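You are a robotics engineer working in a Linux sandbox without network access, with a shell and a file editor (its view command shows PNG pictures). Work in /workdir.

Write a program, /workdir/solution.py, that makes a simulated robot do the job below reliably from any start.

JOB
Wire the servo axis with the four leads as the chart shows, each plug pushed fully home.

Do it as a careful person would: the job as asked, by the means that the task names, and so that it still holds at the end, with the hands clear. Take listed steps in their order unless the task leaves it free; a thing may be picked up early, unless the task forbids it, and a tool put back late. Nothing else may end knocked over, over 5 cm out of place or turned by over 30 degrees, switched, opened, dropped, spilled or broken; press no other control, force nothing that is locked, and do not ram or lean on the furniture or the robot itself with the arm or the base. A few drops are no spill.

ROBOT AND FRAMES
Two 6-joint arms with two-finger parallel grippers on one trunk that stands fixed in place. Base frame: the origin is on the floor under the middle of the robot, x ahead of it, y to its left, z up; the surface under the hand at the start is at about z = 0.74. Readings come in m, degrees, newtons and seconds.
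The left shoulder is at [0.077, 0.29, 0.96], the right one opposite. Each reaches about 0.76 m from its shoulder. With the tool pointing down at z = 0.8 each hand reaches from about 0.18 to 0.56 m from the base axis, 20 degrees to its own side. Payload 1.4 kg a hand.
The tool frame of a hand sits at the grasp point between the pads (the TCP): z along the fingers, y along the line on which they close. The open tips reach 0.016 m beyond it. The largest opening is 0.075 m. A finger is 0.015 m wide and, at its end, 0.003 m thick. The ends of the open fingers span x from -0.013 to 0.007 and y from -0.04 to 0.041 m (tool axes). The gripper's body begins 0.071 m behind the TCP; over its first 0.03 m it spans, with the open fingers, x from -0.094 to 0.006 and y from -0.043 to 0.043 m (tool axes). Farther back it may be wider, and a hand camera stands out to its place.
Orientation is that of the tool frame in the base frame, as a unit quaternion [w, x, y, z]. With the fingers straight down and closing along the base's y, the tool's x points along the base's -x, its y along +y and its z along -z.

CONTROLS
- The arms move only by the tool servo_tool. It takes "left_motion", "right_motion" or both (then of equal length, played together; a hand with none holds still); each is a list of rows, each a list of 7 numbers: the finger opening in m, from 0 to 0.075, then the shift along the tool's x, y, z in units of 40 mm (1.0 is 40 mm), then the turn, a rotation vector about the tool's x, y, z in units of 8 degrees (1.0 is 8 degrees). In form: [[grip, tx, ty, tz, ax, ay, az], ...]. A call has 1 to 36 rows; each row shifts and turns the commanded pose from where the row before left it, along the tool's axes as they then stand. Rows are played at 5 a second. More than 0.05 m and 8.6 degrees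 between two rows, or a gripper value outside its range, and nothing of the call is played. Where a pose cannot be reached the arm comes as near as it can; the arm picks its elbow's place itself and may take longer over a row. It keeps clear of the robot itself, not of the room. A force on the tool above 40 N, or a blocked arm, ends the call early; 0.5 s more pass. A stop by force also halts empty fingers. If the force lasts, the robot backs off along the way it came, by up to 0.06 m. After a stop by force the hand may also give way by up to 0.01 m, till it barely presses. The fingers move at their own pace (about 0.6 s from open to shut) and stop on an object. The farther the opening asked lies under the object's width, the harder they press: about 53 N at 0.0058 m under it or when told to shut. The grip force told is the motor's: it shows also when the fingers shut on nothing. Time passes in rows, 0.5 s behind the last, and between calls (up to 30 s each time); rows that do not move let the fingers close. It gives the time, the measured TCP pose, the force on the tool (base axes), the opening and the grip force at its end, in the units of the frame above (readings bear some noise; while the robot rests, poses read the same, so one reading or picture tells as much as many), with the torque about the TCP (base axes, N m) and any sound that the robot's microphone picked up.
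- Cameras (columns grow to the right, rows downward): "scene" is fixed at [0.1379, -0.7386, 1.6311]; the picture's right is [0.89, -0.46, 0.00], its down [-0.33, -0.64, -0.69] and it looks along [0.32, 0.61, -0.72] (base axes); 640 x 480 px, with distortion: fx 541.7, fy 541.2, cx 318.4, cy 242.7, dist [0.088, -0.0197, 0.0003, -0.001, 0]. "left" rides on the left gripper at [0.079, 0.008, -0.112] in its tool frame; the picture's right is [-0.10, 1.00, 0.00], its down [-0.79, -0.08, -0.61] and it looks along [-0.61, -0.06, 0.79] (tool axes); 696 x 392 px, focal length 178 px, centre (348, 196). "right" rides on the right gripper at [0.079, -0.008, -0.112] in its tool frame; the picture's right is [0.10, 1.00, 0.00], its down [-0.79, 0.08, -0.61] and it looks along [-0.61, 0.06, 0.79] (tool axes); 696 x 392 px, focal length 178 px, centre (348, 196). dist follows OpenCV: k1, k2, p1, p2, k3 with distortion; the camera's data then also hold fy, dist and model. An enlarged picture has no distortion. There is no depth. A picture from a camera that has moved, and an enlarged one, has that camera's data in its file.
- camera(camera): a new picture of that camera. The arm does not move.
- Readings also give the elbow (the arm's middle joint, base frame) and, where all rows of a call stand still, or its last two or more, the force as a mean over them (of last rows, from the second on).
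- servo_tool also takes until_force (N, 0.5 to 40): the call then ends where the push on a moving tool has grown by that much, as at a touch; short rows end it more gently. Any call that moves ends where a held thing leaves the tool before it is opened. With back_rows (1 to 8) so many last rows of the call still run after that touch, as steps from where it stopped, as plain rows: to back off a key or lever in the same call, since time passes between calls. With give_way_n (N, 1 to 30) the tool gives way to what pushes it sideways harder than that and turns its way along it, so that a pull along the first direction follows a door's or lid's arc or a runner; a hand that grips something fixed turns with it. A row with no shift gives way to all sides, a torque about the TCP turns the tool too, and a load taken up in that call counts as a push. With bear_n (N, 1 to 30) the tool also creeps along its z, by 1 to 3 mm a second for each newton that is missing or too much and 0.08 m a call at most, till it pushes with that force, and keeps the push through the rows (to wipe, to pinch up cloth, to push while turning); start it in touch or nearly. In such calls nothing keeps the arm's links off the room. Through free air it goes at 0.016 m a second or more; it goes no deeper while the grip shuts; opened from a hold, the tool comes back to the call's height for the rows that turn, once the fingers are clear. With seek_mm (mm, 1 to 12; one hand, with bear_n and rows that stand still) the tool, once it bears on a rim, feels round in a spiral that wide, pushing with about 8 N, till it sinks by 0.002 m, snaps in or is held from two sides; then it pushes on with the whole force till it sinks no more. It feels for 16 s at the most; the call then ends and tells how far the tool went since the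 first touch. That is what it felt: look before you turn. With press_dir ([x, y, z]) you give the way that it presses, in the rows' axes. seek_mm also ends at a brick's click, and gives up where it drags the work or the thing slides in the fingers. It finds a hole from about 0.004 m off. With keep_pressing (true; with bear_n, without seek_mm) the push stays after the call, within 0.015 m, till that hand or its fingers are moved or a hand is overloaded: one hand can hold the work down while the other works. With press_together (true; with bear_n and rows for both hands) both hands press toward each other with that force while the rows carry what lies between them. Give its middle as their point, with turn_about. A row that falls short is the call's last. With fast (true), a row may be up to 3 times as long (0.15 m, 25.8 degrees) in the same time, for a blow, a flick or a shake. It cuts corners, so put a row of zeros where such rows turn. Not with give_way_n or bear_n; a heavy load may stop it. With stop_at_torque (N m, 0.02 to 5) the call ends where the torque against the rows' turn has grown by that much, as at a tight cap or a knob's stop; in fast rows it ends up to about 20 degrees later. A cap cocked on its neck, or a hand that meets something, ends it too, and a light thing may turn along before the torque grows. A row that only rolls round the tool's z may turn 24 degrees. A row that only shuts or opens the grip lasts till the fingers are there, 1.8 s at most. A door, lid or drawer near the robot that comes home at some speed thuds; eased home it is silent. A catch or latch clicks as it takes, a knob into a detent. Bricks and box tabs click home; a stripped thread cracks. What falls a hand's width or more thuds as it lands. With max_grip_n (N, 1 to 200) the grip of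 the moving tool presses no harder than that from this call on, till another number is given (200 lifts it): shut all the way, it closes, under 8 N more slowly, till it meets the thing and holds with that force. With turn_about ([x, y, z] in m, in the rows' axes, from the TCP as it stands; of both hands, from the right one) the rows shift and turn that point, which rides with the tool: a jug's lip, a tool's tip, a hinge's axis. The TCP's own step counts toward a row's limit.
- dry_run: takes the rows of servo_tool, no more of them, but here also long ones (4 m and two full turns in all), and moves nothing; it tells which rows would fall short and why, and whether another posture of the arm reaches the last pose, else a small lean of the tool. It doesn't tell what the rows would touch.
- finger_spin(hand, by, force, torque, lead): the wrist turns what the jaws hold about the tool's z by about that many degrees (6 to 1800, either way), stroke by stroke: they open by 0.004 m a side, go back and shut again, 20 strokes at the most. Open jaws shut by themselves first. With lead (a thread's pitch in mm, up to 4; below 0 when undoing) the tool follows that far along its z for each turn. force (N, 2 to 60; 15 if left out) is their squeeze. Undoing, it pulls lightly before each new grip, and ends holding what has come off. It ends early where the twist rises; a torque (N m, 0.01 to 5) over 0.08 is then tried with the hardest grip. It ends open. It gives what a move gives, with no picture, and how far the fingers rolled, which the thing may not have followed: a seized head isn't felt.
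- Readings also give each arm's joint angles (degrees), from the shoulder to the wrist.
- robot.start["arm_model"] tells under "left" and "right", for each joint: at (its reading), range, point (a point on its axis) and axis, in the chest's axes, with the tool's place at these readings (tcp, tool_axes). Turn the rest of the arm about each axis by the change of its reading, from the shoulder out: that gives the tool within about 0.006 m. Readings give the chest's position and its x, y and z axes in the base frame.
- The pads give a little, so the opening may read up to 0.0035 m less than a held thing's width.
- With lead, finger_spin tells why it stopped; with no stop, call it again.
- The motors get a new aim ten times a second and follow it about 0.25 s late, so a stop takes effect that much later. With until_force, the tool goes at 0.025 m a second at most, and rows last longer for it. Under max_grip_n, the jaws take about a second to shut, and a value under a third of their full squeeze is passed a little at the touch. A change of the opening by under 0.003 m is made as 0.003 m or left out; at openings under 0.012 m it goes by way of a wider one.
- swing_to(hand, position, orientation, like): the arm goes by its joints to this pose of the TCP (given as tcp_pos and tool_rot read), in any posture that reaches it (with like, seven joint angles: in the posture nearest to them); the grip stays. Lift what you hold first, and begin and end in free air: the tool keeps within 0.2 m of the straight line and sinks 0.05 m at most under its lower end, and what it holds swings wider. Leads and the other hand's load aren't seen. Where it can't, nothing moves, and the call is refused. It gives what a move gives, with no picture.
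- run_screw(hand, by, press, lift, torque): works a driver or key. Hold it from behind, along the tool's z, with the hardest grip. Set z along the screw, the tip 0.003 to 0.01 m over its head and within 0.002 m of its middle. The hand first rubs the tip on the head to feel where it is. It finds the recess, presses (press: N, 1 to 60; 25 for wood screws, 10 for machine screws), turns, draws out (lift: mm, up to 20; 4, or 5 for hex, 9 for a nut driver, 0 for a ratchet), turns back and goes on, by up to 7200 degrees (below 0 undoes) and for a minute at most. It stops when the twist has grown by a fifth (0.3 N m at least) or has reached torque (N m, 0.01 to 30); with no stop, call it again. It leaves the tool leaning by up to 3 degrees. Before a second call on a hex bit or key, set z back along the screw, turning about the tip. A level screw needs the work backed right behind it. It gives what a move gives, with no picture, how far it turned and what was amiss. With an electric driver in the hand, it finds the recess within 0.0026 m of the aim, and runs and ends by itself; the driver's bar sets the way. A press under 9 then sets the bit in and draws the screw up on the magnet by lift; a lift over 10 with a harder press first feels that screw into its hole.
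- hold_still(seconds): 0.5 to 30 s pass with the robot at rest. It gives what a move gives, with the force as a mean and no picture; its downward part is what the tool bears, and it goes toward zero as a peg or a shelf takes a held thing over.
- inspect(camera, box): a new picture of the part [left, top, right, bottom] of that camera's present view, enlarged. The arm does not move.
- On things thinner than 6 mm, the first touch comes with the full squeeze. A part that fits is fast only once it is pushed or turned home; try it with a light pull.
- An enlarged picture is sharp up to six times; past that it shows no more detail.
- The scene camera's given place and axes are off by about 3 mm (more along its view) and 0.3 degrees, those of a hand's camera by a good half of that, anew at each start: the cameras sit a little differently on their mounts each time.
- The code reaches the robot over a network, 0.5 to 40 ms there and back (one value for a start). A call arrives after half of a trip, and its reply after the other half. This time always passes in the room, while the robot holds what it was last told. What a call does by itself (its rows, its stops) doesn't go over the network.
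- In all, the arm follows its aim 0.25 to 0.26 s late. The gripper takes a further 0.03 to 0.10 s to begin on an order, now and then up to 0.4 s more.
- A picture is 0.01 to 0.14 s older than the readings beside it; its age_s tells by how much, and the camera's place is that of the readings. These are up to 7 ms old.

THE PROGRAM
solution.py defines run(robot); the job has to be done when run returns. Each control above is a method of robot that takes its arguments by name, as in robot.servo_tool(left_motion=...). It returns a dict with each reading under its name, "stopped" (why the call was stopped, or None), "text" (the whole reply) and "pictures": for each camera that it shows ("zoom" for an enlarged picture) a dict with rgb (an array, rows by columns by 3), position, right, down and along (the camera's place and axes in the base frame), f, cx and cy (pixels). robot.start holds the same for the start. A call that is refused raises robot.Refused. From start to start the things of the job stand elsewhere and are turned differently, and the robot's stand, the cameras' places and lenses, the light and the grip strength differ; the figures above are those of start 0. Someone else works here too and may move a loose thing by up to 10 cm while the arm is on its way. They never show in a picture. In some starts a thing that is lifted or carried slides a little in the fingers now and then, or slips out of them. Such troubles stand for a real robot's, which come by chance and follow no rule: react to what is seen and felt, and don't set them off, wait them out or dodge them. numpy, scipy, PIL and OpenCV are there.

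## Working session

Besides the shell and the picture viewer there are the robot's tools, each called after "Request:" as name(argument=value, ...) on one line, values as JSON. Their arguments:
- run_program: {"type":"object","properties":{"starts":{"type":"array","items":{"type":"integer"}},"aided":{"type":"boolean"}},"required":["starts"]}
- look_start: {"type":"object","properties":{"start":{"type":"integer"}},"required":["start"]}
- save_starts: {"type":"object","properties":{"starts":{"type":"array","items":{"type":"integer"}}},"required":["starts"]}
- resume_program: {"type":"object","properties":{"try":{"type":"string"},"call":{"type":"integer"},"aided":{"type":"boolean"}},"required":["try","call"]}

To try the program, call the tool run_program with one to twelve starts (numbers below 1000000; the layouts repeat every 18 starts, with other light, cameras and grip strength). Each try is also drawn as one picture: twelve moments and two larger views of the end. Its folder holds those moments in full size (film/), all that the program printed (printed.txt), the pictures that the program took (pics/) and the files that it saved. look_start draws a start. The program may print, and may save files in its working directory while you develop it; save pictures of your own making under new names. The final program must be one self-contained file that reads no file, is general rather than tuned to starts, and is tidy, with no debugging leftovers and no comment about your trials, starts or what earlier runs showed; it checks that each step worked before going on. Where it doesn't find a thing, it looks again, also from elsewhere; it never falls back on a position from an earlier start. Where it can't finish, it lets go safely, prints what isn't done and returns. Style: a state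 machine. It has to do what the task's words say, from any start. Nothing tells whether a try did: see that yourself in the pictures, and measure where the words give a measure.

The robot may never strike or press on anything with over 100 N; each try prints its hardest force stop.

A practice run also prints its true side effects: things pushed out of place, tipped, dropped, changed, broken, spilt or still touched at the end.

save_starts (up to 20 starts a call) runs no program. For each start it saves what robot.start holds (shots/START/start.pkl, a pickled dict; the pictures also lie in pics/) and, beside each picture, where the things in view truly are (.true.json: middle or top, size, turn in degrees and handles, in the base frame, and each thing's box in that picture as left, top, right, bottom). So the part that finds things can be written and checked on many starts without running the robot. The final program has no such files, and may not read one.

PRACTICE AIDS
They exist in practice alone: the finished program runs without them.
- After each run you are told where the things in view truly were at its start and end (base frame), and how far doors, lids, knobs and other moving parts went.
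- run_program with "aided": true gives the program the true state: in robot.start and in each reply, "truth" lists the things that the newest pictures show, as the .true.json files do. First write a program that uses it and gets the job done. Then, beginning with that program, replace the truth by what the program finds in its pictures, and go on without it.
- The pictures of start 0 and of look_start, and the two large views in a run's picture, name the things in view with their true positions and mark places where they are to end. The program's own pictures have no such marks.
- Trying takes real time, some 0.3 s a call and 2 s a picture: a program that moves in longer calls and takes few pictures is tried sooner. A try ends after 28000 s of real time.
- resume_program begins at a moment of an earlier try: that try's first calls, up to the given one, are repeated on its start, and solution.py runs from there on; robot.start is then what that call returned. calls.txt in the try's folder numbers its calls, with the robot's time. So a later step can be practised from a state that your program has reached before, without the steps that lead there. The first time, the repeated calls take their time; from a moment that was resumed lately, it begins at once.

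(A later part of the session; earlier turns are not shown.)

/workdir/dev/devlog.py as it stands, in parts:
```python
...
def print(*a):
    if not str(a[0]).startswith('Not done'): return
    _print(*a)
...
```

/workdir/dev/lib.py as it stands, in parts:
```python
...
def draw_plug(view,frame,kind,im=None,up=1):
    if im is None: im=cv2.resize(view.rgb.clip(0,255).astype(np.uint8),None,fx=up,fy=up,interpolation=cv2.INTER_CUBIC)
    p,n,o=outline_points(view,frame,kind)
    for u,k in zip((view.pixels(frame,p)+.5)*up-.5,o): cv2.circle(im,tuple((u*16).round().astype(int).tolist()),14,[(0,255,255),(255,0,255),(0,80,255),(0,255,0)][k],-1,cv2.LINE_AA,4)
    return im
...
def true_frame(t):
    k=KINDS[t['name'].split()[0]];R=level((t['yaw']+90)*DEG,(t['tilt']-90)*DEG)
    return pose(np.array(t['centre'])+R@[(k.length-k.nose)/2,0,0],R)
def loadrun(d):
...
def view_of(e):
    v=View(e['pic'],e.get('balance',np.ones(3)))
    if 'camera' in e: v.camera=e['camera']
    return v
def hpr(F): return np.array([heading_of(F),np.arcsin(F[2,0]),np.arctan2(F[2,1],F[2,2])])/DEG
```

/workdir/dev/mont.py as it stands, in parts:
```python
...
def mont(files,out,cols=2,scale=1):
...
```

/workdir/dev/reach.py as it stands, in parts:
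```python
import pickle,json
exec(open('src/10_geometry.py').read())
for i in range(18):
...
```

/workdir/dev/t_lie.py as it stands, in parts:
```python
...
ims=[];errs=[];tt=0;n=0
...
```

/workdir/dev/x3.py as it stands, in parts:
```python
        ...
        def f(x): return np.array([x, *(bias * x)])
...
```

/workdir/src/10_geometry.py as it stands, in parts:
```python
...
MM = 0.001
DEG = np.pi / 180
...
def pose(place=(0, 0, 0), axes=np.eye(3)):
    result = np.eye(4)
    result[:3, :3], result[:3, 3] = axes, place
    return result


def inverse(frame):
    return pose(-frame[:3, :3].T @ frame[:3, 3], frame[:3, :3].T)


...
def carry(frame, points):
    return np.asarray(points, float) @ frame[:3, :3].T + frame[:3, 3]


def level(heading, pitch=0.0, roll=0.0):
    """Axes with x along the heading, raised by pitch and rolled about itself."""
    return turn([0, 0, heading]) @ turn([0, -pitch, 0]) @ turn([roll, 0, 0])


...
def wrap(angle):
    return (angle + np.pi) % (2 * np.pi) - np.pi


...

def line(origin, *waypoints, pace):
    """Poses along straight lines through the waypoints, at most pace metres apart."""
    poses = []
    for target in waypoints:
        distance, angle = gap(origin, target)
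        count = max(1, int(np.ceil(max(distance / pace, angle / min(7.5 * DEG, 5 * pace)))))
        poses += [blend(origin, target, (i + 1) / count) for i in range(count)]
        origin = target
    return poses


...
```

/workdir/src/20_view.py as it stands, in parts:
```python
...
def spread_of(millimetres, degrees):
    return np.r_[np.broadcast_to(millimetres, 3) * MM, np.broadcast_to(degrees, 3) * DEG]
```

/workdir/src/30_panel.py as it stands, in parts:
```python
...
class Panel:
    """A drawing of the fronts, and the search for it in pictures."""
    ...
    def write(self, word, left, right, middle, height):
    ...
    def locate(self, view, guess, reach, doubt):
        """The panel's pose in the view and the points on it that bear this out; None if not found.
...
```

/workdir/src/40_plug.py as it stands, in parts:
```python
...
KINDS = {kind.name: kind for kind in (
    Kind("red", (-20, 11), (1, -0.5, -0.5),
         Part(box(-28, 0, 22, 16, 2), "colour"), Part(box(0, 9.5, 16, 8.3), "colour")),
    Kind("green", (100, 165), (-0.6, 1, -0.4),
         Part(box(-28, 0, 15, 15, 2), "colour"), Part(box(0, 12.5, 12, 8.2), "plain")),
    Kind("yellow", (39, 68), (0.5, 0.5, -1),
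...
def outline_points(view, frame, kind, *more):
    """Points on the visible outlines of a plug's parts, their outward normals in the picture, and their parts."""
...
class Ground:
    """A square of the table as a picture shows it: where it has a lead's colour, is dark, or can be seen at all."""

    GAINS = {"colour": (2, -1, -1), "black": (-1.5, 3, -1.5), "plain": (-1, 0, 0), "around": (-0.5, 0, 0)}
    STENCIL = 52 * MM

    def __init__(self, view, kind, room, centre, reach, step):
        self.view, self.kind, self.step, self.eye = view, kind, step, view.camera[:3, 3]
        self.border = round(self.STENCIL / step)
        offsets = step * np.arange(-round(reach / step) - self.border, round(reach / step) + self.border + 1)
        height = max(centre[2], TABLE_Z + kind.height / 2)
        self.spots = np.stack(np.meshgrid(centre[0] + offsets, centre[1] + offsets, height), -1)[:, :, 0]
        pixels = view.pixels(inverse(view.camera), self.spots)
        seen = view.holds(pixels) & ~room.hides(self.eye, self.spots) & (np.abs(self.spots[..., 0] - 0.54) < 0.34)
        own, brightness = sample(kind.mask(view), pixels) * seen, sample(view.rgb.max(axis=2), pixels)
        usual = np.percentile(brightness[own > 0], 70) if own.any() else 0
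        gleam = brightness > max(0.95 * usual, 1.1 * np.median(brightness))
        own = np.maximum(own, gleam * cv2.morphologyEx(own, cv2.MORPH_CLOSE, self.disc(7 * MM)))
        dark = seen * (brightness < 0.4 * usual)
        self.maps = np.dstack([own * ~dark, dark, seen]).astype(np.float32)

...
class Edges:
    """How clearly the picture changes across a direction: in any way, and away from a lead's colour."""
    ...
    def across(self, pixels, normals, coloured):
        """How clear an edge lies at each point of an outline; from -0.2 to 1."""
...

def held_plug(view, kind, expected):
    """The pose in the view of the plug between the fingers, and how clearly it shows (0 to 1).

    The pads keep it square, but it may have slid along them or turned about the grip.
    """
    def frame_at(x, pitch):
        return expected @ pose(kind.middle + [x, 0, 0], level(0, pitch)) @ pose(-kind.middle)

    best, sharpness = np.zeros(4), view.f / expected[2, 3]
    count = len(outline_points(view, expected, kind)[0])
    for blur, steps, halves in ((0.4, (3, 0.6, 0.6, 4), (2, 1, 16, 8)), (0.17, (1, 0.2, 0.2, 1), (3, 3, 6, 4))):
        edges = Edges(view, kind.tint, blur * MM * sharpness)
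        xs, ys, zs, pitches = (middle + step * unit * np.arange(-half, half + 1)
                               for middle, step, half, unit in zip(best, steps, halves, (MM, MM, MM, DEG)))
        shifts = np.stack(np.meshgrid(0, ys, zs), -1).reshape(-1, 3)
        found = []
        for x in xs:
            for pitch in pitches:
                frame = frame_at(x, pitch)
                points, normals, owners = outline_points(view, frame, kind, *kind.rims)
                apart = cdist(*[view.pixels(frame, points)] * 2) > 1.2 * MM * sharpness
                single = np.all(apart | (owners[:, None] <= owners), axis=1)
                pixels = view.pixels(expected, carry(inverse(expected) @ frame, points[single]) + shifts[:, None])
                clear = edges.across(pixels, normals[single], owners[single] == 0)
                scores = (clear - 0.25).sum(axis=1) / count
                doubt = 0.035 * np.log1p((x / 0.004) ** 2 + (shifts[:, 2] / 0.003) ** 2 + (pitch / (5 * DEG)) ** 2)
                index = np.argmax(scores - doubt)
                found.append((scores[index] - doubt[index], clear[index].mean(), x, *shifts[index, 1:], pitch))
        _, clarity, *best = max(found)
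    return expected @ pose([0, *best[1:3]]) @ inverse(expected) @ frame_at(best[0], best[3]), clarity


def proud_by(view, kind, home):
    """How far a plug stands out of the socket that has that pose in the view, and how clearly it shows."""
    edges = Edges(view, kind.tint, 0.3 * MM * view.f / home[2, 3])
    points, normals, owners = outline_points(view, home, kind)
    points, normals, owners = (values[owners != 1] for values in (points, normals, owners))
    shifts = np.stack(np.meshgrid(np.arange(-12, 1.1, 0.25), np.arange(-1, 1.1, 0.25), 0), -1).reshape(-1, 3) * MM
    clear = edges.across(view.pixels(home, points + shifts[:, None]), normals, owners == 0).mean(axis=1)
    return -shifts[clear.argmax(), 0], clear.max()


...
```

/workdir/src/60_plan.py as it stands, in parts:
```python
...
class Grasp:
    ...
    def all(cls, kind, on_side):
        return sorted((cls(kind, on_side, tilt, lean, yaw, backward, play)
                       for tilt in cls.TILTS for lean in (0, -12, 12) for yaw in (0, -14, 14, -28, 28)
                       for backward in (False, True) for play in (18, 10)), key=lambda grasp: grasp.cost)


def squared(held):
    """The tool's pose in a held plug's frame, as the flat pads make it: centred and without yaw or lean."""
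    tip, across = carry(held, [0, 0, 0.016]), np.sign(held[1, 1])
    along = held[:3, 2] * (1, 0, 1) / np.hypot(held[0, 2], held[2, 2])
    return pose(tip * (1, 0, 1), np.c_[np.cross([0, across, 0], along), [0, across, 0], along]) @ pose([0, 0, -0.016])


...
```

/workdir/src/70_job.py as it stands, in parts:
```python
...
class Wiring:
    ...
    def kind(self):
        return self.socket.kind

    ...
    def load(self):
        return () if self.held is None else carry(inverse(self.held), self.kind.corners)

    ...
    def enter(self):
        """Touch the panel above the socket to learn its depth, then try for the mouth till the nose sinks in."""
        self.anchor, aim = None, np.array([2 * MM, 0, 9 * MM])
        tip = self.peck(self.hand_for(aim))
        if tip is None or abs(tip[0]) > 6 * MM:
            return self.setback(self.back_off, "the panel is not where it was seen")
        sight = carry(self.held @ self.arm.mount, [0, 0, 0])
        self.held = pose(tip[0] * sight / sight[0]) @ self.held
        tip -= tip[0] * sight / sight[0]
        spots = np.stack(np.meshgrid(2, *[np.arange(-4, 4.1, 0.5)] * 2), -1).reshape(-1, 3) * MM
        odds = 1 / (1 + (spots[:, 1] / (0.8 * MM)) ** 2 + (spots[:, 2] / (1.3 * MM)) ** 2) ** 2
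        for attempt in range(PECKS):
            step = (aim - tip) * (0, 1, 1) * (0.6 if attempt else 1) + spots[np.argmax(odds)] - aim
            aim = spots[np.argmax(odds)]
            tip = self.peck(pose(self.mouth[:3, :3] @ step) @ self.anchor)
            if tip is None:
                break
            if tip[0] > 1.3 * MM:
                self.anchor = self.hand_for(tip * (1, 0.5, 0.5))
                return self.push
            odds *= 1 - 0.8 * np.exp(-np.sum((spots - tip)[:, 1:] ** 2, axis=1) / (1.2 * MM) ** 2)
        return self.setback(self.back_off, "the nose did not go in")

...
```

View /workdir/v/m.png

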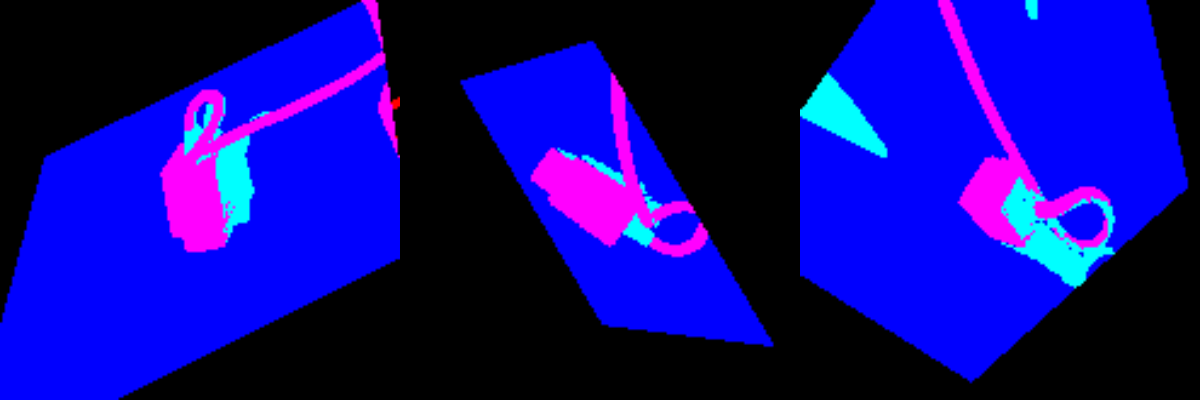

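```bash
cd /workdir; python3 - <<'EOF'
s=open('src/40_plug.py').read()
s=s.replace('''GAINS = {"colour": (2, -1, -1), "black": (-1.5, 3, -1.5),''','''GAINS = {"colour": (2, -0.5, -1), "black": (-0.5, 2.5, -1),''')
s=s.replace("np.dstack([own * ~dark, dark, seen])","np.dstack([own, dark, seen])")
s=s.replace('''"plain": (-1, 0, 0), "around": (-0.5, 0, 0)}''','''"plain": (-1, 0, 0), "around": (-0.4, 0, 0)}''')
a=s.index('def held_plug('); b=s.index('def proud_by(')
s=s[:a]+'''def held_plug(view, kind, expected):
    """The pose in the view of the plug between the fingers, and how clearly it shows (0 to 1).

    It may have slid along the pads or turned about the grip; less often it is wedged askew.
    """
    def frame_at(shift, angles):
        return expected @ pose(kind.middle + shift, level(*angles)) @ pose(-kind.middle)

    # blur in mm; then steps, and their number to either side, for x, y, z in mm and yaw, pitch, roll in degrees
    stages = ((0.4, (3, 0.6, 0.6, 5, 4, 0), (2, 1, 16, 2, 8, 0)), (0.3, (2, 0.4, 0.4, 2.5, 2, 4), (1, 2, 2, 1, 1, 3)),
              (0.17, (1, 0.2, 0.2, 1, 1, 1.3), (3, 3, 5, 2, 3, 1)))
    best, sharpness = np.zeros(6), view.f / expected[2, 3]
    count = len(outline_points(view, expected, kind)[0])
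    for blur, steps, halves in stages:
        edges, found = Edges(view, kind.tint, blur * MM * sharpness), []
        ranges = [middle + step * np.arange(-half, half + 1)
                  for middle, step, half in zip(best, np.multiply(steps, spread_of(1, 1)), halves)]
        shifts = grid(*ranges[:3])
        for angles in grid(*ranges[3:5], [0] if kind.is_round else ranges[5]):
            frame = frame_at(best[:3], angles)
            points, normals, owners = outline_points(view, frame, kind, *kind.rims)
            apart = cdist(*[view.pixels(frame, points)] * 2) > 1.2 * MM * sharpness
            single = np.all(apart | (owners[:, None] <= owners), axis=1)
            pixels = view.pixels(expected, carry(inverse(expected) @ frame, points[single]) + (shifts - best[:3])[:, None])
            clear = edges.across(pixels, normals[single], owners[single] == 0)
            slid = (shifts[:, 0] / 0.004) ** 2 + (shifts[:, 2] / 0.003) ** 2 + (angles[1] / (5 * DEG)) ** 2
            askew = np.sum((angles[::2] / (2 * DEG)) ** 2)
            scores = (clear - 0.25).sum(axis=1) / count - 0.035 * np.log1p(slid) - 0.02 * np.log1p(askew)
            index = np.argmax(scores)
            found.append((scores[index], clear[index].mean(), *shifts[index], *angles))
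        clarity, best = max(found)[1], np.array(max(found)[2:])
    return frame_at(best[:3], best[3:]), clarity


'''+s[b:]
s=s.replace("np.stack(np.meshgrid(np.arange(-12, 1.1, 0.25), np.arange(-1, 1.1, 0.25), 0), -1).reshape(-1, 3) * MM","grid(np.arange(-12, 1.1, 0.25), np.arange(-1, 1.1, 0.25), 0) * MM")
open('src/40_plug.py','w').write(s)
s=open('src/10_geometry.py').read()
s=s.replace('''def line(origin''','''def grid(*ranges):
    """Every combination of the ranges' values, one a row."""
    return np.stack(np.meshgrid(*ranges), -1).reshape(-1, len(ranges))


def line(origin''')
open('src/10_geometry.py','w').write(s)
s=open('src/70_job.py').read()
s=s.replace("np.stack(np.meshgrid(2, *[np.arange(-4, 4.1, 0.5)] * 2), -1).reshape(-1, 3) * MM","grid(2, *[np.arange(-4, 4.1, 0.5)] * 2) * MM")
open('src/70_job.py','w').write(s)
EOF
cat > dev/t_held3.py <<'EOF'
from lib import *
exec(open('/workdir/src/60_plan.py').read())
# in-hand fit against truth, for align-state pictures of the given runs
PN=Panel(); L=pickle.load(open('/workdir/dev/layouts.pkl','rb')); res={}; ims=[]
for r in sys.argv[1:]:
    d='/workdir/runs/'+r; start,log=loadrun(d); P=pickle.load(open(d+'/log.pkl','rb'))['panel']; l=L[int(r.split('start')[1])%18]
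    PT=pose([.475 if l['panel'][0]<.5 else .525,l['panel'][1],.785]); prev=None
    for i,e in enumerate(log[:-1]):
        if e['notes'].get('state')!='align' or 'pic' not in e or 'pic' not in log[i+1] or log[i+1]['notes']['state']!='align' or log[i+1]['args']['box'][2]-log[i+1]['args']['box'][0]<200: continue
        k=KINDS[e['notes']['colour']]; v=view_of(e); v2=view_of(log[i+1]); f=PN.locate(v2,inverse(v2.camera)@P,15,4)
        if not f: continue
        t=min((t for t in e['out']['truth'] if t['name']==k.name+' plug'),key=lambda t:np.linalg.norm(t['centre']-e['plug'][:3,3]))
        t=dict(t); 
        if abs(wrap((t['yaw']+90)*DEG))>2: t['yaw']+=180
        T=f[0]@inverse(PT)@true_frame(t); mount=inverse(e['tool'])@e['camera']
        E=inverse(squared(inverse(e['plug'])@e['tool'])@mount); t0=time.time(); F,s=held_plug(v,k,E); dt=time.time()-t0
        D=inverse(T)@F; O=inverse(T)@inverse(v.camera)@e['plug']
        row=np.r_[(carry(D,[k.nose,0,0])-[k.nose,0,0])*1000,hpr(D)[:2],s]; res.setdefault(k.name,[]).append(row)
        if np.abs(row[1:3]).max()>1.3 or np.abs(hpr(inverse(E)@F)[::2]).max()>2.5: print(r[-7:],i+1,k.name[:3],row.round(1),'inhand yaw/roll',hpr(inverse(E)@F)[::2].round(),'old',((carry(O,[k.nose,0,0])-[k.nose,0,0])*1000).round(1),'w',e['readings'][e['side']+'_grip_width']); ims.append(draw_plug(v,F,k)[40:350,180:520])
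for c,a in res.items(): a=np.array(a); print(c,len(a),'mean',a.mean(0),'sd',a.std(0))
print(dt)
if ims: mont(ims[:12],'/workdir/v/m.png',4)
EOF
cd dev; python3 t_held3.py 025_start0 025_start10; python3 t_lie.py 025_start0 025_start10 | cut -c1-200 | tail -22
```

```text
_start0 48 yel [-6.1  6.3  2.1  7.7  0.8  0.5] inhand yaw/roll [-0. -1.] old [-6.1  6.3  1.5] w 0.0255
_start0 74 yel [-6.7  5.7  1.1  6.5 -1.2  0.5] inhand yaw/roll [ 0. -3.] old [-6.7  5.7  1.7] w 0.0255
_start0 97 yel [ 0.8  1.5  0.8 -0.3  0.2  0.7] inhand yaw/roll [ 0. -0.] old [0.8 1.5 0.8] w 0.0249
_start0 128 yel [ 0.7  1.6  0.1 -1.1  0.2  0.7] inhand yaw/roll [-1. -0.] old [0.7 2.2 0.1] w 0.0249
_start0 182 ora [0.4 2.  1.  1.  0.8 0.6] inhand yaw/roll [-0. -0.] old [0.4 2.  1. ] w 0.0184
_start0 200 ora [-2.5  1.8  0.7  0.6 -0.3  0.6] inhand yaw/roll [ 0. -0.] old [-0.5  2.1  1. ] w 0.0184
_start0 243 ora [-2.5  2.3  0.4 -0.2  0.4  0.6] inhand yaw/roll [ 0. -0.] old [-2.5  2.3  0.4] w 0.0184
_start0 279 ora [0.1 3.  0.3 0.9 0.1 0.6] inhand yaw/roll [-4. -0.] old [ 1.9  6.6 -0.1] w 0.0184
_start0 305 ora [-2.9  1.7  0.2  0.5 -0.1  0.7] inhand yaw/roll [-4.  0.] old [-1.   4.6 -0.2] w 0.0184
_start0 355 ora [ 0.3  1.9  0.8 -0.2  0.2  0.6] inhand yaw/roll [0. 0.] old [0.3 1.9 0.8] w 0.0184
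_start0 409 gre [ 2.6  2.1 -1.2  0.  -0.5  0.5] inhand yaw/roll [-1. -0.] old [ 2.6  2.8 -1.2] w 0.0139
_start0 461 red [4.9 1.8 1.8 0.6 5.2 0.4] inhand yaw/roll [ 0. -0.] old [3.8 1.6 2.1] w 0.0209
_start0 487 red [ 2.6  1.5 -0.2 -0.3  2.   0.4] inhand yaw/roll [ 0. -0.] old [ 1.6  1.5 -0.1] w 0.0209
_start0 515 red [ 4.3  1.  -1.9 -0.9  0.6  0.6] inhand yaw/roll [-0.  1.] old [ 4.3  1.  -1.9] w 0.0207
_start0 595 red [  0.2  10.  -12.3  13.5 -19.7   0.5] inhand yaw/roll [-0.  1.] old [ -0.8  10.  -12.1] w 0.022
_start0 621 red [  1.   10.7  -9.7  11.9 -15.1   0.5] inhand yaw/roll [-0.  1.] old [ -0.4  10.9 -10.7] w 0.0219
start10 121 ora [ 1.4  1.8 -4.1  1.6 -3.8  0.6] inhand yaw/roll [-3. -0.] old [-1.8  4.  -4.4] w 0.0182
start10 147 ora [ 1.3  1.3 -3.5  2.4 -3.9  0.6] inhand yaw/roll [-2.  0.] old [ 0.   3.3 -4.8] w 0.0178
start10 190 ora [-0.1 -0.7  0.2 -0.9  0.5  0.7] inhand yaw/roll [10. -0.] old [-1.7 -5.8 -1.2] w 0.0178
start10 216 ora [-1.  -1.3  0.2 -1.   0.   0.7] inhand yaw/roll [ 9. -0.] old [-0.6 -6.3 -1.5] w 0.0178
start10 430 red [1.7 0.4 1.4 0.8 2.9 0.6] inhand yaw/roll [-1. -1.] old [1.7 1.  0.2] w 0.021
yellow 6 mean [-1.23  2.42  0.66  2.32  0.19  0.64] sd [3.69 2.65 0.87 3.43 0.67 0.11]
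orange 12 mean [-0.58  1.11 -0.24  0.52 -0.58  0.62] sd [1.4  1.36 1.63 1.05 1.52 0.04]
green 4 mean [ 3.69  0.12 -0.4  -0.38  0.73  0.54] sd [1.02 1.32 0.49 0.42 1.07 0.03]
red 8 mean [ 2.13  3.21 -2.65  3.04 -2.88  0.54] sd [1.56 4.18 4.97 5.62 8.61 0.09]
2.220597267150879
025_start0 449 red find old False new False true 1 
025_start0 586 red find old True new True true 1 [   5.7   -0.7    1.7 -179.2    4.     0.     1.9]
025_start0 588 red reach old True new True true 1 [   7.1   -0.8   -0.  -178.8    0.6    2.     2.2]
025_start0 653 red find old True new True true 1 [  5.8  -0.9  -1.8 178.8   1.6  -2.6   1.9]
025_start0 655 red reach old True new True true 1 [   7.4    0.1    0.7 -179.8   -0.5   -0.1    2.1]
91 5 time 0.5393787085354983 med [ 3.96 -0.25 -0.03  0.03  0.2   0.    2.13] mad [2.05 1.38 1.9  0.44 0.58 0.22 0.12] low scores [1.71 1.71 1.71 1.73 1.73 1.83 1.86 1.88]
```

```bash
cd /workdir; ls; ls src dev; wc -l src/*.py; cat dev/build.sh
```

```text
dev
pics
runs
shots
solution.py
src
start0
v
dev:
base.py
build.sh
cal0.py
cal1.py
cal2.py
cal3.py
cal4.py
cal5.py
cal6.py
cal7.py
devlog.py
e1.py
e10.py
e11.py
e12.py
e13.py
e14.py
e15.py
e16.py
e2.py
e3.py
e4.py
e5.py
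e6.py
e7.py
e8.py
e9.py
face_ba.pkl
face_ba2.pkl
face_poses.pkl
face_socks.pkl
heldset.pkl
layouts.pkl
lib.py
mont.py
old_40_plug.py
old_70_job.py
p1.py
p2.py
reach.py
row.npy
sm.py
t_dims.py
t_disc.py
t_err.py
t_find.py
t_fric.py
t_held.py
t_held2.py
t_held3.py
t_heldset.py
t_lie.py
t_map.py
t_model.py
t_panel.py
t_panel2.py
t_plan.py
t_plug0.py
t_show.py
t_stiff.py
t_stiff2.py
t_tmp.py
tr.sh
x1.py
x2.py
x3.py

src:
10_geometry.py
20_view.py
30_panel.py
40_plug.py
42_chart.py
45_room.py
50_arm.py
60_plan.py
70_job.py
  155 src/10_geometry.py
   67 src/20_view.py
  183 src/30_panel.py
  349 src/40_plug.py
   46 src/42_chart.py
   59 src/45_room.py
  156 src/50_arm.py
  117 src/60_plan.py
  534 src/70_job.py
 1666 total
#!/bin/bash
# usage: dev/build.sh  (final)   |   dev/build.sh dev [patch.py]  (with logging)
cd /workdir
if [ -n "$1" ]; then shift; cat src/[0-9]*.py dev/devlog.py "$@" > solution.py; else cat src/[0-9]*.py > solution.py; fi
python3 -m py_compile solution.py && rm -rf __pycache__
```

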